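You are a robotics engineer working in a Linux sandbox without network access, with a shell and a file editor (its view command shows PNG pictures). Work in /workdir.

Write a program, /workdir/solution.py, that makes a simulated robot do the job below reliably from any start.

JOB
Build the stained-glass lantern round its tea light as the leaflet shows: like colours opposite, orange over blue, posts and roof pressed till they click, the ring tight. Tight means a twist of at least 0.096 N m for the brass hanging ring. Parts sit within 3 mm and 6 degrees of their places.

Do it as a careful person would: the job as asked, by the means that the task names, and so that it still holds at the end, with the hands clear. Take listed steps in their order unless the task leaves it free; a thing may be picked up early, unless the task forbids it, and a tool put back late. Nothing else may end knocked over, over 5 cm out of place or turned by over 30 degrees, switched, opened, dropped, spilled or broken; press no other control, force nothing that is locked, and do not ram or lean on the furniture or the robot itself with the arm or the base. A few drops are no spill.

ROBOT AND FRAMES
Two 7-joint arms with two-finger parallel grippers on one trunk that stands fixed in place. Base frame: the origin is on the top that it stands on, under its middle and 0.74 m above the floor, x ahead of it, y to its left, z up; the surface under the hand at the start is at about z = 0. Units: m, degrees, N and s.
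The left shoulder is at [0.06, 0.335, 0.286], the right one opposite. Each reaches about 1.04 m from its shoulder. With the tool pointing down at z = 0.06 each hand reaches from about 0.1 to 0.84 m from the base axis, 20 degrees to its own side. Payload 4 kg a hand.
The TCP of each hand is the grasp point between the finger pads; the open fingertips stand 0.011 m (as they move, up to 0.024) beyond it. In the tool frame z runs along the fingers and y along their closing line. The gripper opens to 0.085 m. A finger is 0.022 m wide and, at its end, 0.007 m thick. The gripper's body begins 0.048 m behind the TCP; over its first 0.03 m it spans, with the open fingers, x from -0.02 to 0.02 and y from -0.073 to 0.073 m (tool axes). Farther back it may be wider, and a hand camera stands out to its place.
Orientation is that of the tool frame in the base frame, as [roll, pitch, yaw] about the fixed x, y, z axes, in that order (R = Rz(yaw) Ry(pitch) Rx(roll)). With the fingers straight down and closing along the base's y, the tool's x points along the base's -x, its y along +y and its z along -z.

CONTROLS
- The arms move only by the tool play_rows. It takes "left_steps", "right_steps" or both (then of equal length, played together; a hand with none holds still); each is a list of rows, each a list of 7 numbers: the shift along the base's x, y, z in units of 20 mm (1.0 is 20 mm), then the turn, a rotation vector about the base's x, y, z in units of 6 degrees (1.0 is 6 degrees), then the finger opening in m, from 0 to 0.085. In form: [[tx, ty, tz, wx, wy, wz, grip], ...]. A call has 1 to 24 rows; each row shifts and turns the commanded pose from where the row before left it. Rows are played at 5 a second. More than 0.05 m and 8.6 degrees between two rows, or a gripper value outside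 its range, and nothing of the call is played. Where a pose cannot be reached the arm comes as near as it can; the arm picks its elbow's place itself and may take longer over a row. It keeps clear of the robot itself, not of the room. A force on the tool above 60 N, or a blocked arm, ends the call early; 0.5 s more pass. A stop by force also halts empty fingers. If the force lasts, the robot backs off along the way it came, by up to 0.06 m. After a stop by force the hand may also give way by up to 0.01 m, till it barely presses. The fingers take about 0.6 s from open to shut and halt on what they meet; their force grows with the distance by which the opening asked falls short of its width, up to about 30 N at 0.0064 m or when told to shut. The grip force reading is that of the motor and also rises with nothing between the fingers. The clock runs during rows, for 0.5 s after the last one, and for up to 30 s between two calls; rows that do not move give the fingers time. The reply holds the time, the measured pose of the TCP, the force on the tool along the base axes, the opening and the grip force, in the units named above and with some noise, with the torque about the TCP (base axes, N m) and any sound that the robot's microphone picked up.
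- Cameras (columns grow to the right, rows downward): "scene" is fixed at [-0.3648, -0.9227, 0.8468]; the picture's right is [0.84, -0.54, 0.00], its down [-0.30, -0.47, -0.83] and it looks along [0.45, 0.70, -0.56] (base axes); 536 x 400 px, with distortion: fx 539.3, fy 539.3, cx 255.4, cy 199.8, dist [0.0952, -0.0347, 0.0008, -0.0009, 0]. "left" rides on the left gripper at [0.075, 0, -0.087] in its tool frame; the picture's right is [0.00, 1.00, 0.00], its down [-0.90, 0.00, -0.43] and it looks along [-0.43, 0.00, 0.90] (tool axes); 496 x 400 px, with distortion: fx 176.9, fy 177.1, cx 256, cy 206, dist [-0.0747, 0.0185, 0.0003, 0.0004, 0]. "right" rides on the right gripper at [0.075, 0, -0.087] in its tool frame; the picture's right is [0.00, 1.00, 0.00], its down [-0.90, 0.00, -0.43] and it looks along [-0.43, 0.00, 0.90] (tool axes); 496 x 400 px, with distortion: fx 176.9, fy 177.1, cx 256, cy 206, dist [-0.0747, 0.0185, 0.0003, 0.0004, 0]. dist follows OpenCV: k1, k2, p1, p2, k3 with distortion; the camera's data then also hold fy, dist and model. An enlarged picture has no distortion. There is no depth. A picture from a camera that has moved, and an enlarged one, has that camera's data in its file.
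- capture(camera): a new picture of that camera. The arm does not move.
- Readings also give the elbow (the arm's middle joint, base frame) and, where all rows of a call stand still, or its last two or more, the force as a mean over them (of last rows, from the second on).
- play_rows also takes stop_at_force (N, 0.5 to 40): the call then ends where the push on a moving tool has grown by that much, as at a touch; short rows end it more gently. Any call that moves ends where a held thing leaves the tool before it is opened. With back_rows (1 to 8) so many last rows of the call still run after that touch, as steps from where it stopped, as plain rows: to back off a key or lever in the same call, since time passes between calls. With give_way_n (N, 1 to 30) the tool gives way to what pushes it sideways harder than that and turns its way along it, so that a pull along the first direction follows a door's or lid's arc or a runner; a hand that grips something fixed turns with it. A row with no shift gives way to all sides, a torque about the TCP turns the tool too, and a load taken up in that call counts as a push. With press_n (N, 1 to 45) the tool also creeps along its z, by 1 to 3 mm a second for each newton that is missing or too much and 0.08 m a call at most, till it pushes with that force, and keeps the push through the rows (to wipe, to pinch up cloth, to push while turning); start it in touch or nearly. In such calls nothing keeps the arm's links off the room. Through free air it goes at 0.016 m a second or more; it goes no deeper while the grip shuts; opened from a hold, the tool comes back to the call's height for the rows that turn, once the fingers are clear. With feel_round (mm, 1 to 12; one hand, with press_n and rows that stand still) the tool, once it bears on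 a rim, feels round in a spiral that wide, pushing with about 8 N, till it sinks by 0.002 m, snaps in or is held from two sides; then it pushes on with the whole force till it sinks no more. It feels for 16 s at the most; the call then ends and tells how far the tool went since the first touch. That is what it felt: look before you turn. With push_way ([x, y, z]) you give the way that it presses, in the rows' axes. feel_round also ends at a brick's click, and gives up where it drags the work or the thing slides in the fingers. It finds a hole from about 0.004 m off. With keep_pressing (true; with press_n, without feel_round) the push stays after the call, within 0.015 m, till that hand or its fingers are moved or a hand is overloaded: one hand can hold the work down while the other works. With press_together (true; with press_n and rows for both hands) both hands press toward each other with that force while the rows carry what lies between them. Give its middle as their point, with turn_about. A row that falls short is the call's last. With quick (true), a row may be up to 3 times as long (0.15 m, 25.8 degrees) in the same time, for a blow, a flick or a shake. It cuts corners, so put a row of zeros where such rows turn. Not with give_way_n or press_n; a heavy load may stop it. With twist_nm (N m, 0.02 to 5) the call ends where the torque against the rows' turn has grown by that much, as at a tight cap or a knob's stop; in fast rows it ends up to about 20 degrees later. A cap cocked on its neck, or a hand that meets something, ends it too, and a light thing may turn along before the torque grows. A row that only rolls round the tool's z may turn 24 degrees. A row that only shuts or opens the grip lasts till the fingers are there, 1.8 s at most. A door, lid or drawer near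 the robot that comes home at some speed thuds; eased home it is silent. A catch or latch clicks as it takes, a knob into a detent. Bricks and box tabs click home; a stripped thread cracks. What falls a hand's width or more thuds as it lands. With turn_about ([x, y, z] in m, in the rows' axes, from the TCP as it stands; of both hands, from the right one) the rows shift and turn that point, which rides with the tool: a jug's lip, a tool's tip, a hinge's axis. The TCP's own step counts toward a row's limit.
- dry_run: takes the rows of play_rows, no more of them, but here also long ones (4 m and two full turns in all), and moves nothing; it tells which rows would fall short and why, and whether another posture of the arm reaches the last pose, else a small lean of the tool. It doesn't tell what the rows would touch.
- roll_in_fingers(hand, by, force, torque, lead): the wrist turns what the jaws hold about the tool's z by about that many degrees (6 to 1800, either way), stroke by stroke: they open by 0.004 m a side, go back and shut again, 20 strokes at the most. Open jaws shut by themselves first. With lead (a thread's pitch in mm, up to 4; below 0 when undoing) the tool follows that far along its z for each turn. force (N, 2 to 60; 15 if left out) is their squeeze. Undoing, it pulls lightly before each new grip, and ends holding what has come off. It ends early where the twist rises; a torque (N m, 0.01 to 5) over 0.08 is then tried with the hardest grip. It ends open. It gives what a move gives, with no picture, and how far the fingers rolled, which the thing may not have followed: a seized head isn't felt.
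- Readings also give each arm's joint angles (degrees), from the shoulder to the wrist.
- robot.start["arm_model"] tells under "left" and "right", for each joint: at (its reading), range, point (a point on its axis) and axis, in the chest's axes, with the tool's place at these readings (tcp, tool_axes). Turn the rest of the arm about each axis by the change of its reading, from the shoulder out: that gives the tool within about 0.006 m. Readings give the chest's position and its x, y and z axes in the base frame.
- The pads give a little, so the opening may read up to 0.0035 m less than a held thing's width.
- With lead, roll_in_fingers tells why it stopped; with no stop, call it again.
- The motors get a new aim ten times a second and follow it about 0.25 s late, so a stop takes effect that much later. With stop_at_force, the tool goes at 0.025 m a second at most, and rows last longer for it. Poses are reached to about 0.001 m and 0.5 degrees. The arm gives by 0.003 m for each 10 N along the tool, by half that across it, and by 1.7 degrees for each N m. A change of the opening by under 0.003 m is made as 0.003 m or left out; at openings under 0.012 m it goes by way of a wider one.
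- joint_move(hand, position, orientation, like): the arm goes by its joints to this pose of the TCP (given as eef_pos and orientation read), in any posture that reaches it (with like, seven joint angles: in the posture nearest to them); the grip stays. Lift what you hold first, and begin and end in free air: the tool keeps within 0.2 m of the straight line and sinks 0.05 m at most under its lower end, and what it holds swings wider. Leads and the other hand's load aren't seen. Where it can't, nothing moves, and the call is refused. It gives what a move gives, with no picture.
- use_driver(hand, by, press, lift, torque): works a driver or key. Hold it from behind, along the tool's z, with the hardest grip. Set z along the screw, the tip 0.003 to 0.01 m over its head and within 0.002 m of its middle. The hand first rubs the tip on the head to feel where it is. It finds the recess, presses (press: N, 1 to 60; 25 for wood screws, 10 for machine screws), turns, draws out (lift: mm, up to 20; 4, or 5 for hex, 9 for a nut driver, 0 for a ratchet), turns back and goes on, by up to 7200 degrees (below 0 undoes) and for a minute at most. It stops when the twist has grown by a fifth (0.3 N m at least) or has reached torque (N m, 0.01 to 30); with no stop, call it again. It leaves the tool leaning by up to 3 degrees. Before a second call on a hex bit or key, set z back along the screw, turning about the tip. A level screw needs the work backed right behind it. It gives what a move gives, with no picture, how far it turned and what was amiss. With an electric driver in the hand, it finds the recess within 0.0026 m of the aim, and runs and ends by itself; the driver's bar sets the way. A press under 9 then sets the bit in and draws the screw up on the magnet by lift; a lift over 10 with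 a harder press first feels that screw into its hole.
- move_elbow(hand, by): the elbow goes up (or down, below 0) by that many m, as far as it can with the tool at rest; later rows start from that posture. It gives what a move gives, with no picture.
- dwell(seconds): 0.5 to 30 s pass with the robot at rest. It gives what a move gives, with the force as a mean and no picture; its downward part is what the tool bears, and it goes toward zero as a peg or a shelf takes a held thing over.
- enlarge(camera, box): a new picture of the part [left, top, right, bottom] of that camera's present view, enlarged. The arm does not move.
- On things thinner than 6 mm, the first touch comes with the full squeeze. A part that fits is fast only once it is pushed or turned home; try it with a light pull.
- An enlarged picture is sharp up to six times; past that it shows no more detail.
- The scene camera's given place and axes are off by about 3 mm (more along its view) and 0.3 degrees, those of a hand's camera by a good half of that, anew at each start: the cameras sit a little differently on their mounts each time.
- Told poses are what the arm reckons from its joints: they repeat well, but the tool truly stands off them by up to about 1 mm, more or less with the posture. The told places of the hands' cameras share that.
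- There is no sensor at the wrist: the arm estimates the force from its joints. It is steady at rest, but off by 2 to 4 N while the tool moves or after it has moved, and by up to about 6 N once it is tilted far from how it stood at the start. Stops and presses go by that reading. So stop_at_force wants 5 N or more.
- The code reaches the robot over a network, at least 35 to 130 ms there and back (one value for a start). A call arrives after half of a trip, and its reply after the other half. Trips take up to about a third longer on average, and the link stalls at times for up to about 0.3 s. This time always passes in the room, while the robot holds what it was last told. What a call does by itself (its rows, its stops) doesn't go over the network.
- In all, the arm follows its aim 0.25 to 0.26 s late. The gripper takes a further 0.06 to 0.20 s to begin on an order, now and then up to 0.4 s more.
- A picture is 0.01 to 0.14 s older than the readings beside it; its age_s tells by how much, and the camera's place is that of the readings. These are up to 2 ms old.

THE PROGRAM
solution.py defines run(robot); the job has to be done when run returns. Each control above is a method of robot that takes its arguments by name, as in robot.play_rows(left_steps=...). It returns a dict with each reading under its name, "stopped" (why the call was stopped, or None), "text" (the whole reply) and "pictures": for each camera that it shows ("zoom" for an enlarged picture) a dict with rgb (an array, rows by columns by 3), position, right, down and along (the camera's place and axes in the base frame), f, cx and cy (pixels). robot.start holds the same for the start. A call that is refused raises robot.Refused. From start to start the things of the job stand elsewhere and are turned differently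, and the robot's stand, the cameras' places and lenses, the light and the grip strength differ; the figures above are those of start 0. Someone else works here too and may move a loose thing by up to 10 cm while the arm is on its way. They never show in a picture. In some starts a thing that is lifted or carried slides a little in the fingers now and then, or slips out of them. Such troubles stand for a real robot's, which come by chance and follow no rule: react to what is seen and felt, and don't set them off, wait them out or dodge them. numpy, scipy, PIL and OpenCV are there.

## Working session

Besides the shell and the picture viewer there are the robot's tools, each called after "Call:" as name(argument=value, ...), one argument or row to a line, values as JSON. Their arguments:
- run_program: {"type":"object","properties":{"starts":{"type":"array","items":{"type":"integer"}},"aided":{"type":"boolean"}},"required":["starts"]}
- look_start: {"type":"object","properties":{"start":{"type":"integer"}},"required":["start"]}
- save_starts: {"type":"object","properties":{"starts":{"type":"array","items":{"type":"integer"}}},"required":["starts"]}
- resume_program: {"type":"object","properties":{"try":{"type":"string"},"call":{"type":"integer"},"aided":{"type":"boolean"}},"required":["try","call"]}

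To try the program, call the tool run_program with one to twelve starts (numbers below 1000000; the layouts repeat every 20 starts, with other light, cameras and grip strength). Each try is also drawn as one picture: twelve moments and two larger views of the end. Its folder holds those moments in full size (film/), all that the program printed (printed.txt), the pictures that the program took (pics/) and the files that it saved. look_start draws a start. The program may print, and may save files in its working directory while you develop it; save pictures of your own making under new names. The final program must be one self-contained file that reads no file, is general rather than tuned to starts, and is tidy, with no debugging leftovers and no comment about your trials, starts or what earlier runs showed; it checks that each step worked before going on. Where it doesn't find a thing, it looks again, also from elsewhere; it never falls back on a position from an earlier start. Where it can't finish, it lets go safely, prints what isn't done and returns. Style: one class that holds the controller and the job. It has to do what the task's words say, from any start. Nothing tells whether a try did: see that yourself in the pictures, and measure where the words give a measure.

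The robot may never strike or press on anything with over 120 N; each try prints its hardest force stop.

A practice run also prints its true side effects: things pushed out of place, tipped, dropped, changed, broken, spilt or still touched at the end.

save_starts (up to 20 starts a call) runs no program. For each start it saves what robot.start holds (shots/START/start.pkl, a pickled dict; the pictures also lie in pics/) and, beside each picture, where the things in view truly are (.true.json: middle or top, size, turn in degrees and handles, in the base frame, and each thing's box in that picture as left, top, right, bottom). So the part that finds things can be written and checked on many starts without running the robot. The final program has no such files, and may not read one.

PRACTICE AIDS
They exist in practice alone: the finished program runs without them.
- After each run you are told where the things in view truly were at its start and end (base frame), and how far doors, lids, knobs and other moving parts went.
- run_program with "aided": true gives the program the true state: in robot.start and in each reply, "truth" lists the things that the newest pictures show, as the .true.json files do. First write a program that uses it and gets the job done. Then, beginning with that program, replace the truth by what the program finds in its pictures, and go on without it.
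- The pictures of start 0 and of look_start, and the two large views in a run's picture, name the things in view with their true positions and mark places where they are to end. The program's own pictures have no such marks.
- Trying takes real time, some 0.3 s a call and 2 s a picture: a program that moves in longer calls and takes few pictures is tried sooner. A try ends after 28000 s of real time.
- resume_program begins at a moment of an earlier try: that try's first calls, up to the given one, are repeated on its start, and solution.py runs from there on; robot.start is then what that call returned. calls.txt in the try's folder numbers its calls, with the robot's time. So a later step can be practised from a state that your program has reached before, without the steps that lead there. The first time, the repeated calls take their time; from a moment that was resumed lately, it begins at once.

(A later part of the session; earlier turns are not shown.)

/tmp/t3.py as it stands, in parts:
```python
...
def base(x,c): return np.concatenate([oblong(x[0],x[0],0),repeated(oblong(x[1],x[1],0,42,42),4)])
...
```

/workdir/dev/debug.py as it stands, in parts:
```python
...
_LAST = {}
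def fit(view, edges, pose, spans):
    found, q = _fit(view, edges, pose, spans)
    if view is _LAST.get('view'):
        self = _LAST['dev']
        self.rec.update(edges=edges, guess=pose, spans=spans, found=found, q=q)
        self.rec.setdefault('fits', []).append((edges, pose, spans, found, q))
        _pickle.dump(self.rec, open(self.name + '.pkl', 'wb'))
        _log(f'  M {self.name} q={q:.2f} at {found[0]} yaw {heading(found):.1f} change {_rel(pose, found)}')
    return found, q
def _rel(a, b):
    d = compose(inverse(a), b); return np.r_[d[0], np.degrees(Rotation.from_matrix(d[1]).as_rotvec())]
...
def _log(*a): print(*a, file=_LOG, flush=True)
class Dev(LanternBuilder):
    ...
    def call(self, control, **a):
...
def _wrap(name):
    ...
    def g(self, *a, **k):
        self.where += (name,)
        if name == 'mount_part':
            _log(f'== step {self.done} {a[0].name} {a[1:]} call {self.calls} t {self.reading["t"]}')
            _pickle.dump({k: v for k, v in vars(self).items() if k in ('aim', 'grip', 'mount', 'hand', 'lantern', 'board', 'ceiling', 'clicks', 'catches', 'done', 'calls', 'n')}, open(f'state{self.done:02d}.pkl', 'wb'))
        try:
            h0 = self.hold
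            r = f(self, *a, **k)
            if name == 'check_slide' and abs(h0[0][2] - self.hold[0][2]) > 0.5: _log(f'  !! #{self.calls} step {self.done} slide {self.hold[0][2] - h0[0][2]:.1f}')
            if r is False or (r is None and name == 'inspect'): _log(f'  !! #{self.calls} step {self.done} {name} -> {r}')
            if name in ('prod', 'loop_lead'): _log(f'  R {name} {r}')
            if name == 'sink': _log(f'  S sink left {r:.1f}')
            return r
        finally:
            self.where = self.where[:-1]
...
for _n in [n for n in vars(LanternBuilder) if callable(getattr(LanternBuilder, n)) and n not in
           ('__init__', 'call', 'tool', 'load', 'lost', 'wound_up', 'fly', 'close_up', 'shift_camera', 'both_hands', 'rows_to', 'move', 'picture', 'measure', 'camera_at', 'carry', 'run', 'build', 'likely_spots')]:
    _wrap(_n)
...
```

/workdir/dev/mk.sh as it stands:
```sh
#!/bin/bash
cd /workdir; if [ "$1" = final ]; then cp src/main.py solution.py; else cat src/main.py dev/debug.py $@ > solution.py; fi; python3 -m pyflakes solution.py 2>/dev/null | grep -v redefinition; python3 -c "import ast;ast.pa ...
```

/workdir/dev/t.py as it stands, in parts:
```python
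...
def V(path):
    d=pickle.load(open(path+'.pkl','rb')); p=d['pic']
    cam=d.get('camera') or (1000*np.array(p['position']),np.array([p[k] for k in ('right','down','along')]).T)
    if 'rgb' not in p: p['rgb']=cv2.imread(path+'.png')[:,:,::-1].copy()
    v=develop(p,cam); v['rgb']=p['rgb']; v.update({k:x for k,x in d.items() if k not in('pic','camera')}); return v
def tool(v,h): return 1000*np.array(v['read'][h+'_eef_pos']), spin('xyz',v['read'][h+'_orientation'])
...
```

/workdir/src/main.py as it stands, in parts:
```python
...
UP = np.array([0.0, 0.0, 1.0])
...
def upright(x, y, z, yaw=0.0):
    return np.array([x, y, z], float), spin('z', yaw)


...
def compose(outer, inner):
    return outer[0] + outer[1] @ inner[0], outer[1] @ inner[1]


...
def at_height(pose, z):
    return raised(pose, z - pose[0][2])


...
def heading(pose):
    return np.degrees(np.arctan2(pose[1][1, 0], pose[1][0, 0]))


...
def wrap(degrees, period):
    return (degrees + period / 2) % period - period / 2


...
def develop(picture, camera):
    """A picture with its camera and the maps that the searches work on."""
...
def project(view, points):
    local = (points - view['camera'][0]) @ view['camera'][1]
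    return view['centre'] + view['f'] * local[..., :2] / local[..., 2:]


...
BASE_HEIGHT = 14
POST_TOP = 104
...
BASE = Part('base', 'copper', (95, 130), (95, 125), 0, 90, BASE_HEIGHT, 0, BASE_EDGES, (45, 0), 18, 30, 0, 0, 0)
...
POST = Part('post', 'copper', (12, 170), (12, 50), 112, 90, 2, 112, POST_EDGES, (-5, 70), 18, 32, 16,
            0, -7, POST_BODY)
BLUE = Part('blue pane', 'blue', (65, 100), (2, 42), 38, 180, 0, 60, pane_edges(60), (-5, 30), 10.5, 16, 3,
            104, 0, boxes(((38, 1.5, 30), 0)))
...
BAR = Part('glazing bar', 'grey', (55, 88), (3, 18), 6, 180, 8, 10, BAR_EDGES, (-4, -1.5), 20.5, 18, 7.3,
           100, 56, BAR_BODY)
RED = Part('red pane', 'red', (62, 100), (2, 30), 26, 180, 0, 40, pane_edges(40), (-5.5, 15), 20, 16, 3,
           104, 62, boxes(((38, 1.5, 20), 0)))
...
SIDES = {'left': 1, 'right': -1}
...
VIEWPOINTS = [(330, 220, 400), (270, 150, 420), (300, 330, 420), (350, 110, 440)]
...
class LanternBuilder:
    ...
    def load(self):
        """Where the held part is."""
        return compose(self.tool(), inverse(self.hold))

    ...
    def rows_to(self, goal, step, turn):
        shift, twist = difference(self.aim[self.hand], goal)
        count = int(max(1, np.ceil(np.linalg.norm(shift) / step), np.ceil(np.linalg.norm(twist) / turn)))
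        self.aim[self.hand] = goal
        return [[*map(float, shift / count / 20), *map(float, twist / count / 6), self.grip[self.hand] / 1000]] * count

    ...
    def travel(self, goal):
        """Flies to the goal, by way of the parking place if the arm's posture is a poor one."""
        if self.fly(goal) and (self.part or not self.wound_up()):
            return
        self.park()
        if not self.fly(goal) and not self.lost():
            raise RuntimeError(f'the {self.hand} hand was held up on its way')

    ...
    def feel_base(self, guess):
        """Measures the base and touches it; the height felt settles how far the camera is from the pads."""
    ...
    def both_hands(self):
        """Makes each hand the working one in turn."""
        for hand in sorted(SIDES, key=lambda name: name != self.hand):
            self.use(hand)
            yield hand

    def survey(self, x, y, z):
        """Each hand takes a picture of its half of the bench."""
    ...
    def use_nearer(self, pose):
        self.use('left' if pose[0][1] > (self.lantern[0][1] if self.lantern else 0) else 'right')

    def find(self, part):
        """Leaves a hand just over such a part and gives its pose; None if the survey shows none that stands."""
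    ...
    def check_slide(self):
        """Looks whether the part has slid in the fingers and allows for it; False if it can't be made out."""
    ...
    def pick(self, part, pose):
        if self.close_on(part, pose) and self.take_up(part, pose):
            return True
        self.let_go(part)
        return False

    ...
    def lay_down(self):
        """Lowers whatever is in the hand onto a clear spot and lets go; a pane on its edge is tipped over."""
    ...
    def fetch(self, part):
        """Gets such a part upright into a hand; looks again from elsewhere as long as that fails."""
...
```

```bash
cd /workdir && python3 - <<'EOF'
import re
s=open('dev/debug.py').read()
s=s.replace("'camera_at', 'carry', 'run', 'build', 'likely_spots')]","'camera_at', 'carry', 'run', 'build', 'likely_spots', 'gap', 'lantern_hull', 'blobs', 'use_nearer')]")
s=s.replace("            if name == 'sink':","""            if name == 'clear_spot': _log(f'  R clear_spot {r}')
            if name == 'grab': _log(f'  R grab -> {r}: cost {a[0].cost:.1f} {a[0].hand} at {a[0].middle} z {a[0].axes[:, 2]} y {a[0].axes[:, 1]} x {a[0].axes[:, 0]} w {a[0].width:.0f} proper {a[0].proper}')
            if name in ('hand_over', 'retrieve', 'fetch', 'lay_down'): _log(f'  R {name} -> {r} #{self.calls} t {self.reading["t"]}')
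            if name == 'sink':""")
s=s.replace("def _rel(a, b):","""_match = match
def match(views, body, seeds, chance):
    P, q = _match(views, body, seeds, chance)
    self = _LAST['dev']; ims = []
    for v in views:
        im = np.ascontiguousarray(v['rgb'][:, :, ::-1])
        for a, b in project(v, P[0] + body[0] @ P[1].T):
            cv2.line(im, tuple((a * 16).astype(int)), tuple(((a + b) * 8).astype(int)), (255, 255, 0), 1, cv2.LINE_AA, 4)
        ims.append(im[:390, :480])
    cv2.imwrite(f'match{self.n:03d}.png', np.hstack(ims))
    T = min(self.reading.get('truth') or [{'centre': [0, 0, 0]}], key=lambda t: np.linalg.norm(1000 * np.array(t['centre']) - P[0]))
    _log(f'  R match{self.n:03d} q {q:.2f} at {P[0]} tilt {np.degrees(np.arccos(P[1][2, 2])):.0f} yaw {heading(P):.0f} | truth {T.get("name")} {T["centre"]} yaw {T.get("yaw")} tilt {T.get("tilt")}')
    return P, q
def _rel(a, b):""")
s=s.replace("        _pickle.dump(self.rec, open(self.name + '.pkl', 'wb'))\n        return v","        self.rec['wood'] = self.wood[self.hand]; v['rgb'] = self.raw['rgb']\n        _pickle.dump(self.rec, open(self.name + '.pkl', 'wb'))\n        return v")
s=s.replace("'done', 'calls', 'n')}","'done', 'calls', 'n', 'wood')}")
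open('dev/debug.py','w').write(s)
t=open('dev/t.py').read()
t=t.replace("v=develop(p,cam);","v=develop(p,cam); v['tint']=v['tint']-d.get('wood',0);")
open('dev/t.py','w').write(t)
EOF
cat > dev/e13.py <<'EOF'


_masked = masked
TW = []
def masked(view, colour, hidden):
    m = _masked(view, colour, hidden)
    for pts in TW: cv2.fillConvexPoly(m, cv2.convexHull(project(view, pts).astype(np.int32)), 0)
    return m
NAMES = {'glazing bar': 'grey glazing bar', 'post': 'grooved lantern post', 'blue pane': 'tall blue pane', 'green pane': 'tall green pane', 'red pane': 'short red pane', 'orange pane': 'short orange pane'}
def prepare(d):
    d.survey(*VIEWPOINTS[0]); base = d.find(BASE)
    for _ in d.both_hands(): base = d.feel_base(base)
    d.lantern = upright(*base[0], wrap(heading(base), 90)); d.board = base[0][2] - BASE_HEIGHT; d.ceiling = base[0][2] + POST_TOP + 25
def drop(d, part, origin, rng):
    level = d.ceiling + d.hold[0][2]
    d.use_nearer(origin) if False else None
    start = at_height(compose(upright(*origin[0]), d.hold), level)
    d.travel(start)
    goal = at_height(compose(compose(d.lantern, upright(0, 0, 129, 90 * SIDES[d.hand] * rng.integers(2) * (part is not POST))), d.hold), level)
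    rows = d.rows_to(goal, 40, 8)
    k = int(rng.integers(1, max(2, int(len(rows) * 0.6))))
    rows = [list(r) for r in rows[:k + 3]]
    for r in rows[k:]: r[6] = (part.held + 6) / 1000
    d.part = None; d.grip[d.hand] = part.held + 6
    r = d.call('play_rows', **{d.hand + '_steps': rows}); d.aim[d.hand] = d.tool()
    _log('== drop', part.name, 'row', k, 'heard', r.get('heard'), 't', d.reading['t'])
def run(robot):
    d = Dev(robot)
    seed = int(abs(robot.start['left_eef_pos'][0]) * 1e5) % 1000
    rng = np.random.default_rng(seed + SALT)
    try:
        prepare(d)
        print('seed', seed)
        for part in PLAN.get(seed, [BLUE]):
            TW.clear(); d.spots = {}
            if part is not PLAN.get(seed, [BLUE])[0]: d.survey(*VIEWPOINTS[0])
            pose = d.find(part)
            for twin in d.spots[part.name]:
                half = np.abs(part.body[0]).max((0, 1)) + 2
                TW.append(twin[0] + (np.array(list(product((-1, 1), repeat=3))) * half + (0, 0, half[2] - 2)) @ twin[1].T)
            assert d.pick(part, pose)
            d.spots[part.name] = []
            for i in range(REPEAT):
                drop(d, part, pose, rng)
                d.spots[part.name] = []
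                t0 = d.reading['t']
                d.fetch(part)
                d.travel(at_height(compose(upright(330, 60 * SIDES[d.hand], 0), d.hold), d.ceiling + d.hold[0][2]))
                ok = d.check_slide()
                T = min(d.reading['truth'], key=lambda t: np.linalg.norm(1000 * np.array(t['centre']) - d.load()[0] - part.top / 2 * UP))
                print(part.name, 'fetched in', round(d.reading['t'] - t0), 'slide ok', ok, 'load', d.load()[0], round(heading(d.load()), 1), 'truth', T['centre'], T['yaw'], T['tilt'], T['foot_top_z'])
            d.lay_down()
    except Exception:
        print(_tb.format_exc()[-600:])
    print('t', d.reading['t'], 'calls', d.calls, 'pictures', d.n, 'clicks', d.clicks)
EOF
python3 - <<'EOF'
import pickle
for s in range(20):
    d=pickle.load(open(f'/workdir/shots/{s}/start.pkl','rb')); print(s, int(abs(d['left_eef_pos'][0])*1e5)%1000, end=' | ')
EOF
```

```text
0 830 | 1 310 | 2 360 | 3 450 | 4 290 | 5 950 | 6 840 | 7 790 | 8 570 | 9 130 | 10 620 | 11 70 | 12 530 | 13 160 | 14 410 | 15 330 | 16 630 | 17 830 | 18 60 | 19 710 | 
```

```bash
cd /workdir && cat > /tmp/plan.py <<'EOF'
SALT = 0; REPEAT = 2
PLAN = {830: [POST], 310: [BLUE], 450: [BAR], 290: [RED]}
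EOF
dev/mk.sh dev/e13.py /tmp/plan.py
```

```text
(no output)
```

Call:
run_program(
  starts=[0,1,3,4],
  aided=true,
)

```text
start 0: the program ran to its end; ended at 239 s after 125 calls; force stops 0; side effects: none; picture: runs/019_start0/film.png
truly, at the start (base frame, m): white tea light middle [0.32, 0.2, 0.023], turned -90.0 degrees; tall blue pane middle [0.213, 0.065, 0.045], turned 0.0 degrees; grey glazing bar middle [0.213, 0.245, 0.028], turned 0.0 degrees; short orange pane middle [0.213, -0.165, 0.035], turned 0.0 degrees; tall blue pane middle [0.213, 0.11, 0.045], turned 0.0 degrees; grey glazing bar middle [0.213, 0.285, 0.028], turned 0.0 degrees; short orange pane middle [0.213, -0.21, 0.035], turned 0.0 degrees; tall green pane middle [0.213, 0.155, 0.045], turned 0.0 degrees; grey glazing bar middle [0.213, 0.325, 0.028], turned 0.0 degrees; short red pane middle [0.213, -0.255, 0.035], turned 0.0 degrees; tall green pane middle [0.213, 0.2, 0.045], turned 0.0 degrees; grey glazing bar middle [0.213, 0.365, 0.028], turned 0.0 degrees; short red pane middle [0.213, -0.3, 0.035], turned 0.0 degrees; grooved lantern post middle [0.273, -0.365, 0.073], turned -90.0 degrees; grooved lantern post middle [0.273, -0.425, 0.073], turned -90.0 degrees; grooved lantern post middle [0.217, -0.365, 0.073], turned -90.0 degrees
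truly, at the end (base frame, m): white tea light middle [0.32, 0.2, 0.023], turned -90.0 degrees; tall blue pane middle [0.213, 0.065, 0.045], turned 0.0 degrees; grey glazing bar middle [0.213, 0.245, 0.028], turned 0.0 degrees; short orange pane middle [0.212, -0.165, 0.035], turned 0.0 degrees; tall blue pane middle [0.213, 0.11, 0.045], turned 0.0 degrees; grey glazing bar middle [0.213, 0.285, 0.028], turned 0.0 degrees; short orange pane middle [0.212, -0.21, 0.035], turned 0.0 degrees; tall green pane middle [0.213, 0.155, 0.045], turned 0.0 degrees; grey glazing bar middle [0.213, 0.325, 0.028], turned 0.0 degrees; short red pane middle [0.212, -0.255, 0.035], turned 0.0 degrees; tall green pane middle [0.213, 0.2, 0.045], turned 0.0 degrees; grey glazing bar middle [0.213, 0.365, 0.028], turned 0.0 degrees; short red pane middle [0.213, -0.3, 0.035], turned 0.0 degrees; grooved lantern post middle [0.263, -0.235, 0.031], turned 0.0 degrees; grooved lantern post middle [0.273, -0.425, 0.073], turned -90.0 degrees; grooved lantern post middle [0.217, -0.365, 0.073], turned -90.0 degrees
seed 830
post fetched in 158 slide ok True load [329.9  -60.41 156.8 ] -0.0 truth [0.329, -0.06, 0.213] -1.0 0 [0.157, 0.269]
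 line 948, in fetch
    self.survey(*viewpoint)
    ~~~~~~~~~~~^^^^^^^^^^^^
  File "solution.py", line 1205, in g
    r = f(self, *a, **k)
  File "solution.py", line 673, in survey
    self.travel(self.camera_at(np.array([x, y * SIDES[hand], z], float), pointing_down(0, 25)))
    ~~~~~~~~~~~^^^^^^^^^^^^^^^^^^^^^^^^^^^^^^^^^^^^^^^^^^^^^^^^^^^^^^^^^^^^^^^^^^^^^^^^^^^^^^^^
  File "solution.py", line 1205, in g
    r = f(self, *a, **k)
  File "solution.py", line 576, in travel
    raise RuntimeError(f'the {self.hand} hand was held up on its way')
RuntimeError: the left hand was held up on its way

t 238.7 calls 125 pictures 29 clicks 0

start 1: the program ran to its end; ended at 119 s after 86 calls; force stops 0; side effects: none; picture: runs/019_start1/film.png
truly, at the start (base frame, m): white tea light middle [0.32, 0.2, 0.023], turned -90.0 degrees; tall blue pane middle [0.213, 0.065, 0.045], turned 0.0 degrees; grey glazing bar middle [0.213, 0.245, 0.028], turned 0.0 degrees; short orange pane middle [0.213, -0.165, 0.035], turned 0.0 degrees; tall blue pane middle [0.213, 0.11, 0.045], turned 0.0 degrees; grey glazing bar middle [0.213, 0.285, 0.028], turned 0.0 degrees; short orange pane middle [0.213, -0.21, 0.035], turned 0.0 degrees; tall green pane middle [0.213, 0.155, 0.045], turned 0.0 degrees; grey glazing bar middle [0.213, 0.325, 0.028], turned 0.0 degrees; short red pane middle [0.213, -0.255, 0.035], turned 0.0 degrees; tall green pane middle [0.213, 0.2, 0.045], turned 0.0 degrees; grey glazing bar middle [0.213, 0.365, 0.028], turned 0.0 degrees; short red pane middle [0.213, -0.3, 0.035], turned 0.0 degrees; grooved lantern post middle [0.273, -0.365, 0.073], turned -90.0 degrees; grooved lantern post middle [0.273, -0.425, 0.073], turned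 -90.0 degrees; grooved lantern post middle [0.217, -0.365, 0.073], turned -90.0 degrees
truly, at the end (base frame, m): white tea light middle [0.32, 0.2, 0.023], turned -90.0 degrees; tall blue pane middle [0.213, 0.065, 0.045], turned 0.0 degrees; grey glazing bar middle [0.213, 0.245, 0.028], turned 0.0 degrees; short orange pane middle [0.213, -0.165, 0.035], turned 0.0 degrees; tall blue pane middle [0.221, -0.042, 0.037], turned -1.0 degrees; grey glazing bar middle [0.213, 0.285, 0.028], turned 0.0 degrees; short orange pane middle [0.213, -0.21, 0.035], turned 0.0 degrees; tall green pane middle [0.213, 0.155, 0.045], turned 0.0 degrees; grey glazing bar middle [0.213, 0.325, 0.028], turned 0.0 degrees; short red pane middle [0.213, -0.255, 0.035], turned 0.0 degrees; tall green pane middle [0.213, 0.2, 0.045], turned 0.0 degrees; grey glazing bar middle [0.213, 0.365, 0.028], turned 0.0 degrees; short red pane middle [0.213, -0.3, 0.035], turned 0.0 degrees; grooved lantern post middle [0.273, -0.365, 0.073], turned -90.0 degrees; grooved lantern post middle [0.273, -0.425, 0.073], turned -90.0 degrees; grooved lantern post middle [0.217, -0.365, 0.073], turned -90.0 degrees
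seed 310
Traceback (most recent call last):
  File "solution.py", line 1273, in run
    d.fetch(part)
    ~~~~~~~^^^^^^
  File "solution.py", line 1205, in g
    r = f(self, *a, **k)
  File "solution.py", line 954, in fetch
    raise RuntimeError(f'no {part.name} could be found and picked up')
RuntimeError: no blue pane could be found and picked up

t 118.8 calls 86 pictures 29 clicks 0

start 3: the program ran to its end; ended at 295 s after 119 calls; force stops 1, the hardest at 60 N; side effects: gl low1 is still touched; picture: runs/019_start3/film.png
truly, at the start (base frame, m): white tea light middle [0.32, 0.2, 0.023], turned -90.0 degrees; tall blue pane middle [0.213, 0.065, 0.045], turned 0.0 degrees; grey glazing bar middle [0.213, 0.245, 0.028], turned 0.0 degrees; short orange pane middle [0.213, -0.165, 0.035], turned 0.0 degrees; tall blue pane middle [0.213, 0.11, 0.045], turned 0.0 degrees; grey glazing bar middle [0.213, 0.285, 0.028], turned 0.0 degrees; short orange pane middle [0.213, -0.21, 0.035], turned 0.0 degrees; tall green pane middle [0.213, 0.155, 0.045], turned 0.0 degrees; grey glazing bar middle [0.213, 0.325, 0.028], turned 0.0 degrees; short red pane middle [0.213, -0.255, 0.035], turned 0.0 degrees; tall green pane middle [0.213, 0.2, 0.045], turned 0.0 degrees; grey glazing bar middle [0.213, 0.365, 0.028], turned 0.0 degrees; short red pane middle [0.213, -0.3, 0.035], turned 0.0 degrees; grooved lantern post middle [0.273, -0.365, 0.073], turned -90.0 degrees; grooved lantern post middle [0.273, -0.425, 0.073], turned -90.0 degrees; grooved lantern post middle [0.217, -0.365, 0.073], turned -90.0 degrees
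truly, at the end (base frame, m): white tea light middle [0.32, 0.2, 0.023], turned -90.0 degrees; tall blue pane middle [0.213, 0.065, 0.045], turned 0.0 degrees; grey glazing bar middle [0.219, 0.126, 0.02], turned 0.0 degrees; short orange pane middle [0.213, -0.165, 0.035], turned 0.0 degrees; tall blue pane middle [0.214, 0.111, 0.045], turned 0.0 degrees; grey glazing bar middle [0.213, 0.285, 0.028], turned 0.0 degrees; short orange pane middle [0.213, -0.21, 0.035], turned 0.0 degrees; tall green pane middle [0.213, 0.155, 0.045], turned 0.0 degrees; grey glazing bar middle [0.213, 0.325, 0.028], turned 0.0 degrees; short red pane middle [0.213, -0.255, 0.035], turned 0.0 degrees; tall green pane middle [0.213, 0.2, 0.045], turned 0.0 degrees; grey glazing bar middle [0.213, 0.365, 0.028], turned 0.0 degrees; short red pane middle [0.213, -0.3, 0.035], turned 0.0 degrees; grooved lantern post middle [0.273, -0.365, 0.073], turned -90.0 degrees; grooved lantern post middle [0.273, -0.425, 0.073], turned -90.0 degrees; grooved lantern post middle [0.217, -0.365, 0.073], turned -90.0 degrees
seed 450
ne 1205, in g
    r = f(self, *a, **k)
  File "solution.py", line 736, in find
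    pose = self.inspect(part, spot)
  File "solution.py", line 1205, in g
    r = f(self, *a, **k)
  File "solution.py", line 719, in inspect
    self.travel(at_height(compose(pose, grip_on(part)), tips + FINGERTIPS))
    ~~~~~~~~~~~^^^^^^^^^^^^^^^^^^^^^^^^^^^^^^^^^^^^^^^^^^^^^^^^^^^^^^^^^^^^
  File "solution.py", line 1205, in g
    r = f(self, *a, **k)
  File "solution.py", line 576, in travel
    raise RuntimeError(f'the {self.hand} hand was held up on its way')
RuntimeError: the left hand was held up on its way

t 295.4 calls 119 pictures 22 clicks 0

start 4: the program ran to its end; ended at 390 s after 200 calls; force stops 0; side effects: none; picture: runs/019_start4/film.png
truly, at the start (base frame, m): white tea light middle [0.32, 0.2, 0.023], turned -90.0 degrees; tall blue pane middle [0.213, 0.065, 0.045], turned 0.0 degrees; grey glazing bar middle [0.213, 0.245, 0.028], turned 0.0 degrees; short orange pane middle [0.213, -0.165, 0.035], turned 0.0 degrees; tall blue pane middle [0.213, 0.11, 0.045], turned 0.0 degrees; grey glazing bar middle [0.213, 0.285, 0.028], turned 0.0 degrees; short orange pane middle [0.213, -0.21, 0.035], turned 0.0 degrees; tall green pane middle [0.213, 0.155, 0.045], turned 0.0 degrees; grey glazing bar middle [0.213, 0.325, 0.028], turned 0.0 degrees; short red pane middle [0.213, -0.255, 0.035], turned 0.0 degrees; tall green pane middle [0.213, 0.2, 0.045], turned 0.0 degrees; grey glazing bar middle [0.213, 0.365, 0.028], turned 0.0 degrees; short red pane middle [0.213, -0.3, 0.035], turned 0.0 degrees; grooved lantern post middle [0.273, -0.365, 0.073], turned -90.0 degrees; grooved lantern post middle [0.273, -0.425, 0.073], turned -90.0 degrees; grooved lantern post middle [0.217, -0.365, 0.073], turned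 -90.0 degrees
truly, at the end (base frame, m): white tea light middle [0.32, 0.2, 0.023], turned -90.0 degrees; tall blue pane middle [0.213, 0.065, 0.045], turned 0.0 degrees; grey glazing bar middle [0.213, 0.245, 0.028], turned 0.0 degrees; short orange pane middle [0.214, -0.165, 0.035], turned 0.0 degrees; tall blue pane middle [0.213, 0.11, 0.045], turned 0.0 degrees; grey glazing bar middle [0.213, 0.285, 0.028], turned 0.0 degrees; short orange pane middle [0.326, 0.103, 0.017], turned 1.0 degrees; tall green pane middle [0.213, 0.155, 0.045], turned 0.0 degrees; grey glazing bar middle [0.213, 0.325, 0.028], turned 0.0 degrees; short red pane middle [0.299, 0.008, 0.026], turned 51.0 degrees; tall green pane middle [0.213, 0.2, 0.045], turned 0.0 degrees; grey glazing bar middle [0.213, 0.365, 0.028], turned 0.0 degrees; short red pane middle [0.361, 0.061, 0.017], turned 179.0 degrees; grooved lantern post middle [0.273, -0.365, 0.073], turned -90.0 degrees; grooved lantern post middle [0.273, -0.425, 0.073], turned -90.0 degrees; grooved lantern post middle [0.217, -0.365, 0.073], turned -90.0 degrees
seed 290
red pane fetched in 25 slide ok True load [329.75 -60.3  157.19] -0.1 truth [0.33, -0.06, 0.178] 0.0 0 [0.158, 0.198]
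red pane fetched in 279 slide ok True load [330.25  60.62 157.9 ] -0.3 truth [0.331, 0.061, 0.178] 180.0 180 [0.158, 0.198]
t 390.0 calls 200 pictures 46 clicks 0
```

```bash
cd /workdir; for s in 0 1 3 4; do echo "#### $s"; grep -E '^==|!!|  R ' runs/019_start$s/log.txt | grep -v "R prod" | cut -c1-250; done
```

```text
#### 0
  !! #44 t68.9 step 0  heard=thud clicks=0 stopped=None
== drop post row 2 heard thud t 68.9
  R match018 q 1.57 at [ 258.81 -168.27   42.91] tilt 112 yaw -104 | truth grooved lantern post [0.26, -0.168, 0.044] yaw 152.0 tilt 112
  R grab -> True: cost -1.0 left at [ 244.03 -192.6    54.67] z [-0.2  -0.33 -0.92] y [-0.85  0.52  0.  ] x [-0.48 -0.79  0.38] w 16 proper True
  !! #66 t113.1 step 0 fetch/retrieve/hand_over heard=None clicks=0 stopped=stopped in row 9 (left hand): the arm was blocked (upper arm on something outside); the commanded pose is now the measured one
  !! #68 step 0 inspect -> None
  !! #72 t130.7 step 0 fetch/retrieve/hand_over heard=None clicks=0 stopped=stopped in row 3 (left hand): the arm was blocked (upper arm on something outside); the commanded pose is now the measured one
  R clear_spot [326.   80.   14.7]
  !! #73 t132.1 step 0 fetch/retrieve/hand_over/lay_down/travel heard=None clicks=0 stopped=stopped in row 3 (left hand): the arm was blocked (upper arm on something outside); the commanded pose is now the measured one
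  R lay_down -> None #80 t 152.3
  !! #80 step 0 hand_over -> False
  R hand_over -> False #80 t 152.3
  !! #80 step 0 retrieve -> False
  R retrieve -> False #80 t 152.3
  R match024 q 1.58 at [325.55 112.28  22.41] tilt 91 yaw -180 | truth grooved lantern post [0.326, 0.113, 0.023] yaw -180.0 tilt 90
  R grab -> True: cost -0.7 left at [325.75  81.48  22.74] z [ 0.   -0.01 -1.  ] y [-1.   -0.01  0.  ] x [ 0.01 -1.    0.01] w 16 proper True
  R hand_over -> True #115 t 224.4
  R retrieve -> True #115 t 224.4
  R fetch -> None #115 t 224.4
  !! #119 t230.8 step 0  heard=thud clicks=0 stopped=None
== drop post row 1 heard thud t 230.8
#### 1
  !! #46 t60.9 step 0  heard=thud clicks=0 stopped=None
== drop blue pane row 2 heard thud t 60.9
  !! #51 step 0 retrieve -> False
  R retrieve -> False #51 t 69.0
  !! #56 step 0 retrieve -> False
  R retrieve -> False #56 t 75.9
  !! #61 step 0 retrieve -> False
  R retrieve -> False #61 t 82.3
  !! #66 step 0 retrieve -> False
  R retrieve -> False #66 t 90.7
  !! #71 step 0 retrieve -> False
  R retrieve -> False #71 t 97.2
  !! #76 step 0 retrieve -> False
  R retrieve -> False #76 t 104.0
  !! #81 step 0 retrieve -> False
  R retrieve -> False #81 t 110.4
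  !! #86 step 0 retrieve -> False
  R retrieve -> False #86 t 118.8
#### 3
== drop glazing bar row 2 heard None t 57.4
  !! #51 step 0 inspect -> None
  R match019 q 1.04 at [218.18 125.37  22.69] tilt 171 yaw 179 | truth grey glazing bar [0.219, 0.126, 0.02] yaw 0.0 tilt 0
  R grab -> None: cost -1.5 left at [218.18 125.37  22.69] z [ 0. -0. -1.] y [-1.    0.02 -0.  ] x [-0.02 -1.   -0.  ] w 76 proper True
  R grab -> None: cost -1.5 left at [218.18 125.37  22.69] z [ 0. -0. -1.] y [ 1.   -0.02  0.  ] x [0.02 1.   0.  ] w 76 proper True
  R grab -> None: cost 0.0 left at [218.18 125.37  22.69] z [ 0.  0. -1.] y [0.02 1.   0.  ] x [-1.    0.02  0.  ] w 10 proper False
  R grab -> None: cost 0.5 left at [239.13 125.02  22.78] z [ 0.  0. -1.] y [0.02 1.   0.  ] x [-1.    0.02  0.  ] w 10 proper False
  R grab -> None: cost 0.5 right at [197.23 125.71  22.6 ] z [ 0.  0. -1.] y [0.02 1.   0.  ] x [-1.    0.02  0.  ] w 10 proper False
  R grab -> None: cost 1.7 right at [218.18 125.37  22.69] z [ 0.5  -0.01 -0.87] y [0.02 1.   0.  ] x [-0.87  0.01 -0.5 ] w 10 proper False
  R grab -> None: cost 1.8 left at [218.18 125.37  22.69] z [-0.5   0.01 -0.87] y [0.02 1.   0.  ] x [-0.87  0.01  0.5 ] w 10 proper False
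  R grab -> None: cost 1.8 left at [218.18 125.37  22.69] z [ 0.01  0.5  -0.87] y [-1.    0.02 -0.  ] x [-0.01 -0.87 -0.5 ] w 76 proper False
  R grab -> None: cost 1.8 left at [218.18 125.37  22.69] z [ 0.01  0.5  -0.87] y [ 1.   -0.02  0.  ] x [0.01 0.87 0.5 ] w 76 proper False
  R grab -> None: cost 2.3 right at [239.13 125.02  22.78] z [ 0.5  -0.01 -0.87] y [0.02 1.   0.  ] x [-0.87  0.01 -0.5 ] w 10 proper False
  R grab -> None: cost 2.3 left at [239.13 125.02  22.78] z [-0.5   0.01 -0.87] y [0.02 1.   0.  ] x [-0.87  0.01  0.5 ] w 10 proper False
  R grab -> None: cost 2.3 right at [197.23 125.71  22.6 ] z [ 0.5  -0.01 -0.87] y [0.02 1.   0.  ] x [-0.87  0.01 -0.5 ] w 10 proper False
  R grab -> None: cost 2.3 left at [197.23 125.71  22.6 ] z [-0.5   0.01 -0.87] y [0.02 1.   0.  ] x [-0.87  0.01  0.5 ] w 10 proper False
  R grab -> None: cost 3.0 right at [218.18 125.37  22.69] z [-0.   -0.5  -0.87] y [-1.    0.02 -0.  ] x [-0.02 -0.87  0.5 ] w 76 proper False
  R grab -> None: cost 3.0 right at [218.18 125.37  22.69] z [-0.   -0.5  -0.87] y [ 1.   -0.02  0.  ] x [ 0.02  0.87 -0.5 ] w 76 proper False
  !! #109 step 0 retrieve -> False
  R retrieve -> False #109 t 278.2
  !! #117 t288.7 step 0 fetch/find/inspect/travel heard=None clicks=0 stopped=stopped in row 4 (left hand): the force on the tool passed its limit at 60 N (the readings are from after the stop); the commanded pose is now the measured one
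#### 4
  !! #37 step 0 inspect -> None
  !! #49 t69.2 step 0  heard=thud clicks=0 stopped=None
== drop red pane row 2 heard thud t 69.2
  R fetch -> None #65 t 90.8
  !! #69 t98.2 step 0  heard=thud clicks=0 stopped=None
== drop red pane row 1 heard thud t 98.2
  R match025 q 1.52 at [ 216.05 -229.09   28.58] tilt 127 yaw 180 | truth short red pane [0.216, -0.229, 0.025] yaw 0.0 tilt 62
  R grab -> True: cost 1.3 left at [ 216.16 -220.36   35.27] z [-0.01  0.   -1.  ] y [-1.    0.01  0.01] x [-0.01 -1.    0.  ] w 76 proper False
  R clear_spot [326.   70.   14.9]
  R lay_down -> None #95 t 152.1
  !! #95 step 0 retrieve -> False
  R retrieve -> False #95 t 152.1
  !! #102 step 0 inspect -> None
  R match031 q 1.83 at [327.12  57.71  16.77] tilt 90 yaw -179 | truth short red pane [0.327, 0.058, 0.017] yaw 1.0 tilt 90
  R grab -> True: cost -1.5 left at [327.12  57.71  16.77] z [-0.01 -0.   -1.  ] y [-1.   -0.01  0.01] x [ 0.01 -1.    0.  ] w 76 proper True
  !! #119 t203.2 step 0 fetch/retrieve/hand_over heard=thud clicks=0 stopped=stopped in row 8 (left hand): the held thing left the tool; the commanded pose is now the measured one
  !! #121 step 0 inspect -> None
  R clear_spot [ 350.  -140.    14.9]
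  R lay_down -> None #134 t 253.7
  !! #134 step 0 hand_over -> False
  R hand_over -> False #134 t 253.7
  !! #134 step 0 retrieve -> False
  R retrieve -> False #134 t 253.7
  R match037 q 1.55 at [ 220.65 -184.07   28.14] tilt 127 yaw -180 | truth short red pane [0.221, -0.184, 0.025] yaw 0.0 tilt 62
  R grab -> True: cost 0.9 left at [ 220.55 -175.34   34.83] z [ 0.01  0.   -1.  ] y [-1.   -0.01 -0.01] x [ 0.01 -1.    0.  ] w 76 proper False
  R clear_spot [ 350.  -140.    14.9]
  R lay_down -> None #159 t 305.5
  !! #159 step 0 retrieve -> False
  R retrieve -> False #159 t 305.5
  R match042 q 1.82 at [ 349.87 -147.73   16.84] tilt 89 yaw -0 | truth short red pane [0.351, -0.148, 0.017] yaw 0.0 tilt 90
  R grab -> True: cost -1.4 right at [ 349.87 -147.73   16.84] z [-0.01  0.01 -1.  ] y [ 1.   -0.   -0.01] x [0.01 1.   0.01] w 76 proper True
  R hand_over -> True #193 t 375.4
  R retrieve -> True #193 t 375.4
  R fetch -> None #193 t 375.4
  R clear_spot [350.   40.   14.9]
  R lay_down -> None #200 t 390.0
```

```bash
cd /workdir && grep -E '^    #(5[7-9]|6[0-9]|7[0-5]|10[0-9]|11[0-9]|12[0-9]) |!!' runs/019_start0/log.txt | cut -c1-230; echo; grep -E '^    #(10[5-9]|11[0-9]) |!!' runs/019_start3/log.txt | cut -c1-230; echo;  grep -E '^    #(11[0-9]|12[0-9]) |!!' runs/019_start4/log.txt | cut -c1-230
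```

```text
  !! #44 t68.9 step 0  heard=thud clicks=0 stopped=None
    #57 t91.2 retrieve/grab/use/park r n10 tcp [ 360.2 -320.2  310.2]  F[2.0, 1.0, 0.7] Tz -0.04 op 85.1 J [-75  17 -93 105  17  76 158]
    #58 t95.2 retrieve/grab l n17 tcp [ 257.4 -169.4  119.3]  F[-2.1, -1.6, -0.8] Tz -0.01 op 34.1 J [ 36  41 -33  97   3  36  59]
    #59 t97.3 retrieve/grab l n8 tcp [ 250.3 -182.    86.3]  F[-1.5, 0.9, 1.1] Tz 0.0 op 34.1 J [ 39  45 -32  97   4  31  58]
    #60 t99.7 retrieve/grab l n9 tcp [ 246.2 -188.7   70.3]  F[-0.7, 0.9, 1.2] Tz -0.17 op 34.1 J [ 40  47 -31  97   5  29  58]
    #61 t100.5 retrieve/grab l n1 tcp [ 246.6 -187.3   71.2]  F[-1.1, 0.6, 0.8] Tz 0.03 op 34.1 J [ 40  47 -31  97   5  29  58]
    #62 t101.6 retrieve/grab/set_grip l n1 tcp [ 248.8 -187.8   72.9]  F[1.5, 0.7, 2.5] Tz -0.02 op 16.1 J [ 40  47 -31  97   5  29  58]
    #63 t103.6 retrieve/grab l n7 tcp [ 252.4 -179.    94.6]  F[-1.5, 2.0, -2.7] Tz 0.02 op 16.1 J [ 38  44 -32  97   4  32  58]
    #64 t105.8 retrieve/grab l n8 tcp [ 257.3 -169.7  239.2]  F[-1.5, 0.2, -2.2] Tz 0.06 op 16.1 J [ 34  32 -36  88  -1  53  58]
    #65 t110.9 retrieve/hand_over/travel l n22 tcp [350.5  61.4 244.7]  F[-0.6, 0.3, 0.0] Tz -0.18 op 16.1 J [ -6  51 -96  99  51  89 175]
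    #66 t113.1 retrieve/hand_over l n13 tcp [350.5  61.3 244.5]  F[-2.6, 0.9, -0.4] Tz 0.0 op 16.1 J [ -37   86 -120  128   73   59  173]
  !! #66 t113.1 step 0 fetch/retrieve/hand_over heard=None clicks=0 stopped=stopped in row 9 (left hand): the arm was blocked (upper arm on something outside); the commanded pose is now the measured one
    #67 t116.9 retrieve/hand_over/inspect/travel r n16 tcp [352.2  39.7 380.9]  F[2.3, 0.5, 0.6] Tz -0.07 op 31.9 J [ 21  42 -61  51  20 110 110]
  !! #68 step 0 inspect -> None
    #69 t121.9 retrieve/hand_over/let_go/set_grip r n1 tcp [352.2  39.6 380.9]  F[2.3, 0.5, 0.5] Tz -0.07 op 31.9 J [ 21  42 -61  51  20 110 110]
    #70 t124.0 retrieve/hand_over/let_go r n7 tcp [351.9  39.1 429.4]  F[2.4, 0.9, 0.5] Tz -0.08 op 31.9 J [ 34  36 -27  40   0 118 122]
    #71 t129.4 retrieve/hand_over/park r n13 tcp [ 360.1 -319.2  310.3]  F[0.5, -0.5, 1.1] Tz 0.14 op 31.9 J [-69   4 -73 105   4  74 174]
    #72 t130.7 retrieve/hand_over l n18 tcp [352.9  64.3 244.7]  F[-3.7, 0.1, -0.3] Tz 0.44 op 16.1 J [ -38  100 -124  132   80   60  175]
  !! #72 t130.7 step 0 fetch/retrieve/hand_over heard=None clicks=0 stopped=stopped in row 3 (left hand): the arm was blocked (upper arm on something outside); the commanded pose is now the measured one
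    #73 t132.1 retrieve/hand_over/lay_down/travel l n24 tcp [350.7  64.8 264. ]  F[-3.9, 0.4, -1.1] Tz 0.33 op 16.1 J [ -34  101 -133  131   79   68  176]
  !! #73 t132.1 step 0 fetch/retrieve/hand_over/lay_down/travel heard=None clicks=0 stopped=stopped in row 3 (left hand): the arm was blocked (upper arm on something outside); the commanded pose is now the measured one
    #74 t136.6 retrieve/hand_over/lay_down/travel/park l n20 tcp [361.1 320.1 309. ]  F[0.0, 0.5, -1.1] Tz -0.16 op 16.1 J [ -55   50 -117  105   44  100  116]
    #75 t140.2 retrieve/hand_over/lay_down/travel l n15 tcp [326.3  79.7 257.4]  F[0.2, 0.8, -0.5] Tz -0.23 op 16.1 J [ -6  24 -68 102  24  70  22]
  !! #80 step 0 hand_over -> False
  !! #80 step 0 retrieve -> False
    #100 t193.3 retrieve/hand_over/travel l n24 tcp [349.8  61.9 245.7]  F[-0.1, 2.0, -0.8] Tz -0.1 op 16.1 J [  23   18  -26  100    9   65 -141]
    #101 t194.3 retrieve/hand_over/travel l n2 tcp [349.7  62.  245.6]  F[-0.2, 1.9, -0.9] Tz -0.1 op 16.1 J [  23   18  -26  100    9   65 -141]
    #102 t197.6 retrieve/hand_over l n13 tcp [349.4  62.3 245.5]  F[-4.6, 0.4, -0.1] Tz 0.62 op 16.1 J [-54  86 -73 134 -48  17 -32]
    #103 t201.7 retrieve/hand_over/inspect/travel r n16 tcp [352.2  40.6 380.8]  F[1.5, 0.8, 1.7] Tz 0.03 op 31.9 J [ 21  41 -60  51  18 109 111]
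    #105 t206.6 retrieve/hand_over/inspect/travel r n2 tcp [352.9  45.1 371. ]  F[2.0, -0.5, 1.8] Tz 0.02 op 31.9 J [ 22  43 -59  50  20 109 113]
    #107 t207.7 retrieve/hand_over/close_on r n1 tcp [352.8  45.1 371. ]  F[1.7, 0.8, 1.9] Tz 0.05 op 31.9 J [ 22  43 -59  50  20 110 113]
    #108 t210.6 retrieve/hand_over/close_on r n12 tcp [352.8  44.9 316.1]  F[1.3, 0.5, 1.0] Tz 0.13 op 31.9 J [ 19  44 -59  61  20 100 114]
    #109 t211.4 retrieve/hand_over/close_on r n1 tcp [352.7  44.8 313.4]  F[1.8, 1.2, 1.7] Tz 0.13 op 31.9 J [ 19  44 -59  61  20  99 114]
    #110 t212.6 retrieve/hand_over/close_on/set_grip r n1 tcp [352.9  44.8 313. ]  F[2.3, 0.8, 1.3] Tz -0.15 op 16.5 J [ 19  44 -59  61  20  99 113]
    #111 t213.9 retrieve/hand_over/set_grip l n1 tcp [349.2  61.8 245.4]  F[-3.2, 0.4, -0.2] Tz 0.46 op 85.1 J [-54  87 -73 134 -49  17 -31]
    #112 t218.3 retrieve/hand_over l n19 tcp [350.8 211.3 246.5]  F[0.2, 1.4, 0.0] Tz -0.29 op 85.1 J [ -23    9  -50  112    8   62 -121]
    #113 t222.5 retrieve/hand_over/use/park l n18 tcp [358.8 315.  309.5]  F[-0.3, 2.7, 0.3] Tz -0.06 op 85.1 J [ -33    0  -35  106    0   74 -176]
    #115 t224.4 retrieve/hand_over/take_up r n6 tcp [352.   45.1 340.5] foot [349.67  45.57 247.8 ] rot [0.38 0.01 3.08] F[2.5, 2.2, -0.8] Tz -0.1 op 16.5 J [ 20  43 -59  57  19 104 114]
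    #116 t226.4  r n7 tcp [332.2 -60.1 249.5] foot [329.9  -60.42 156.8 ] rot [-0.19 -0.   -0.04] F[1.2, 1.1, 0.8] Tz 0.12 op 16.5 J [  0  38 -62  89  17  83 117]
    #118 t229.3  r n11 tcp [ 275.3 -365.5  250.5] foot [ 273.   -365.81  157.8 ] rot [-0.19 -0.   -0.04] F[0.7, 0.2, 1.0] Tz 0.05 op 16.5 J [-68  24 -81 113  19  82 158]
    #119 t230.8  r n4 tcp [ 253.7 -207.3  250.7]  F[0.5, 1.3, 0.1] Tz 0.0 op 22.4 J [-37  22 -77 113   9  77 135]
  !! #119 t230.8 step 0  heard=thud clicks=0 stopped=None
    #120 t233.0 survey/travel r n8 tcp [ 360.1 -220.3  288.5]  F[0.2, 0.4, 0.4] Tz -0.08 op 30.4 J [-25  36 -67  88  16  96 136]
    #122 t235.6 survey/use/park r n9 tcp [ 360.5 -320.   310.3]  F[1.8, -0.8, 0.2] Tz 0.09 op 30.4 J [-75  14 -90 105  14  76 162]
    #123 t236.8 survey/travel l n7 tcp [358.8 314.  309.5]  F[0.5, 2.8, 0.2] Tz -0.21 op 29.9 J [ -32    0  -35  106    0   74 -176]
    #124 t237.8 survey/travel/park l n2 tcp [358.6 315.3 309.6]  F[0.3, 2.4, -0.2] Tz -0.11 op 29.9 J [ -33    0  -35  106    0   74 -176]
    #125 t238.7 survey/travel l n7 tcp [358.6 315.3 309.6]  F[0.3, 2.4, -0.2] Tz -0.1 op 29.9 J [ -32    0  -35  106    0   74 -176]

  !! #51 step 0 inspect -> None
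    #105 t259.0 retrieve/grab r n18 tcp [239.9 100.6 201.1]  F[-1.2, 0.1, 1.3] Tz 0.11 op 85.3 J [ 46  63 -72  61  48 113 151]
    #106 t265.0 retrieve/grab/park r n18 tcp [ 359.7 -320.1  310.6]  F[-2.2, -0.8, -1.7] Tz 0.01 op 85.3 J [-65   3 -69 105   3  74 176]
    #107 t269.1 retrieve/grab r n18 tcp [218.5 174.3 169.3]  F[-0.4, 0.8, 0.8] Tz 0.2 op 85.3 J [ -91  -68 -120   37  -36  116   36]
    #108 t271.2 retrieve/grab/park r n21 tcp [218.1 173.2 227.5]  F[-2.7, -0.7, -0.1] Tz 0.14 op 85.3 J [-105  -59 -175   32    5  117   18]
    #109 t278.2 retrieve/grab/park r n0 tcp [ 360.1 -320.   309.4]  F[-2.3, -0.6, 1.4] Tz 0.13 op 85.3 J [ -60   44 -112  105   40   94  123]
  !! #109 step 0 retrieve -> False
    #110 t280.4 survey/travel r n8 tcp [ 300.5 -148.6  309.5]  F[-2.7, -1.1, 1.5] Tz 0.03 op 29.9 J [-21  44 -90  91  21  98 109]
    #112 t282.6 survey/use/park r n8 tcp [ 359.9 -320.4  310.5]  F[-1.7, -0.1, 1.2] Tz 0.06 op 29.9 J [ -60   43 -112  105   39   93  125]
    #113 t284.8 survey/travel l n8 tcp [302.2 148.4 308.1]  F[-0.5, 1.9, 0.4] Tz 0.1 op 31.3 J [-21  42 -86  91  19  97 112]
    #115 t286.9 find/inspect/travel l n7 tcp [222.5 125.5 181.7]  F[-0.4, 0.3, 1.0] Tz 0.15 op 18.4 J [-15  42 -81 117  25  67 101]
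    #117 t288.7 find/inspect/travel l n4 tcp [222.9 124.3  94.3]  F[1.6, 0.9, 6.9] Tz -0.02 op 18.4 J [ -8  50 -69 123  36  54  97]
  !! #117 t288.7 step 0 fetch/find/inspect/travel heard=None clicks=0 stopped=stopped in row 4 (left hand): the force on the tool passed its limit at 60 N (the readings are from after the stop); the commanded pose is now the measu
    #118 t292.4 find/inspect/travel/park l n16 tcp [358.8 319.6 309. ]  F[-0.7, 0.1, 2.0] Tz -0.09 op 18.4 J [ -60   43 -112  105   39   93  124]
    #119 t295.4 find/inspect/travel l n12 tcp [217.1 112.7  82.9]  F[-13.1, -22.6, 35.3] Tz 0.09 op 26.6 J [ -6  53 -70 124  40  52  93]

  !! #37 step 0 inspect -> None
  !! #49 t69.2 step 0  heard=thud clicks=0 stopped=None
  !! #69 t98.2 step 0  heard=thud clicks=0 stopped=None
  !! #95 step 0 retrieve -> False
  !! #102 step 0 inspect -> None
    #110 t180.8 retrieve/grab l n16 tcp [327.4  57.7 109.7]  F[-0.6, -0.3, -0.4] Tz 0.04 op 85.1 J [ 20  31 -35 114  25  43  20]
    #111 t184.4 retrieve/grab l n15 tcp [327.9  57.7  38.8]  F[0.0, 0.0, 0.4] Tz -0.01 op 85.1 J [ 26  39 -27 118  32  31  13]
    #112 t186.9 retrieve/grab l n9 tcp [328.   58.   26.2]  F[-1.6, -1.2, 3.7] Tz 0.08 op 85.1 J [ 28  40 -25 118  34  28  12]
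    #113 t187.8 retrieve/grab l n1 tcp [327.5  57.8  29.3]  F[-0.8, 0.0, 1.6] Tz 0.04 op 85.1 J [ 27  40 -26 118  33  30  12]
    #114 t189.5 retrieve/grab/set_grip l n1 tcp [327.5  57.6  30.1]  F[-0.5, -0.6, 4.0] Tz 0.0 op 76.3 J [ 27  40 -26 118  33  30  12]
    #115 t191.5 retrieve/grab l n7 tcp [328.2  57.4  55.1]  F[-0.3, -0.6, -0.2] Tz 0.07 op 76.3 J [ 25  37 -28 117  31  34  14]
    #116 t194.1 retrieve/grab l n10 tcp [328.1  57.8 237.8]  F[0.1, -0.7, -0.6] Tz -0.13 op 76.3 J [ 14  19 -41 102  14  64  30]
    #117 t199.5 retrieve/hand_over/travel l n24 tcp [351.7  50.6 239.7]  F[-0.9, -1.3, 0.3] Tz -0.1 op 76.3 J [  41   17   -3   99    1   64 -134]
    #118 t200.5 retrieve/hand_over/travel l n2 tcp [351.7  50.8 239.9]  F[-0.8, -1.2, 0.2] Tz -0.1 op 76.3 J [  41   17   -3   99    1   64 -134]
    #119 t203.2 retrieve/hand_over l n13 tcp [351.1  50.9 239.6]  F[0.9, -1.6, 0.1] Tz -0.08 op 15.7 J [-28  27 -40 131 -71  44 -36]
  !! #119 t203.2 step 0 fetch/retrieve/hand_over heard=thud clicks=0 stopped=stopped in row 8 (left hand): the held thing left the tool; the commanded pose is now the measured one
    #120 t206.4 retrieve/hand_over/inspect/travel r n13 tcp [352.8  40.2 308.7]  F[2.0, 0.3, -1.6] Tz -0.01 op 15.7 J [ 17  45 -61  62  20  99 110]
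  !! #121 step 0 inspect -> None
    #122 t207.6 retrieve/hand_over/let_go/set_grip r n1 tcp [352.9  40.1 308.8]  F[2.2, 0.3, -1.3] Tz -0.02 op 15.7 J [ 17  45 -61  62  20  99 110]
    #123 t209.2 retrieve/hand_over/let_go r n5 tcp [352.6  39.9 347. ]  F[1.4, -0.5, 0.0] Tz 0.04 op 16.1 J [ 19  44 -62  56  19 105 110]
    #124 t212.4 retrieve/hand_over/park r n13 tcp [ 359.4 -319.5  309.1]  F[1.4, -0.5, -1.0] Tz 0.03 op 15.7 J [-74  20 -96 105  20  77 153]
    #125 t216.9 retrieve/hand_over l n17 tcp [349.9  50.8 240.2]  F[-1.0, -0.8, 1.0] Tz 0.03 op 0.0 J [  38   17   -7  100    2   64 -136]
    #126 t221.0 retrieve/hand_over/lay_down/travel l n17 tcp [ 349.7 -111.2  257.3]  F[-0.3, -0.9, 0.2] Tz 0.0 op 0.0 J [  91   70  114   74  -75  117 -175]
    #127 t221.8 retrieve/hand_over/lay_down/travel/park l n17 tcp [ 349.2 -109.2  265.4]  F[-0.5, -1.3, -0.4] Tz 0.12 op 0.0 J [  90   69  114   74  -75  118 -175]
    #128 t237.6 retrieve/hand_over/lay_down/travel/park l n0 tcp [360.2 320.4 310.4]  F[-1.7, -1.2, -0.8] Tz -0.14 op 0.0 J [ -60   43 -112  105   39   94  124]
    #129 t241.2 retrieve/hand_over/lay_down/travel l n15 tcp [ 348.8 -140.5  257.1]  F[0.9, -0.5, 1.7] Tz -0.1 op 0.0 J [ 31  50 -67  65  45  90  93]
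  !! #134 step 0 hand_over -> False
  !! #134 step 0 retrieve -> False
  !! #159 step 0 retrieve -> False
```

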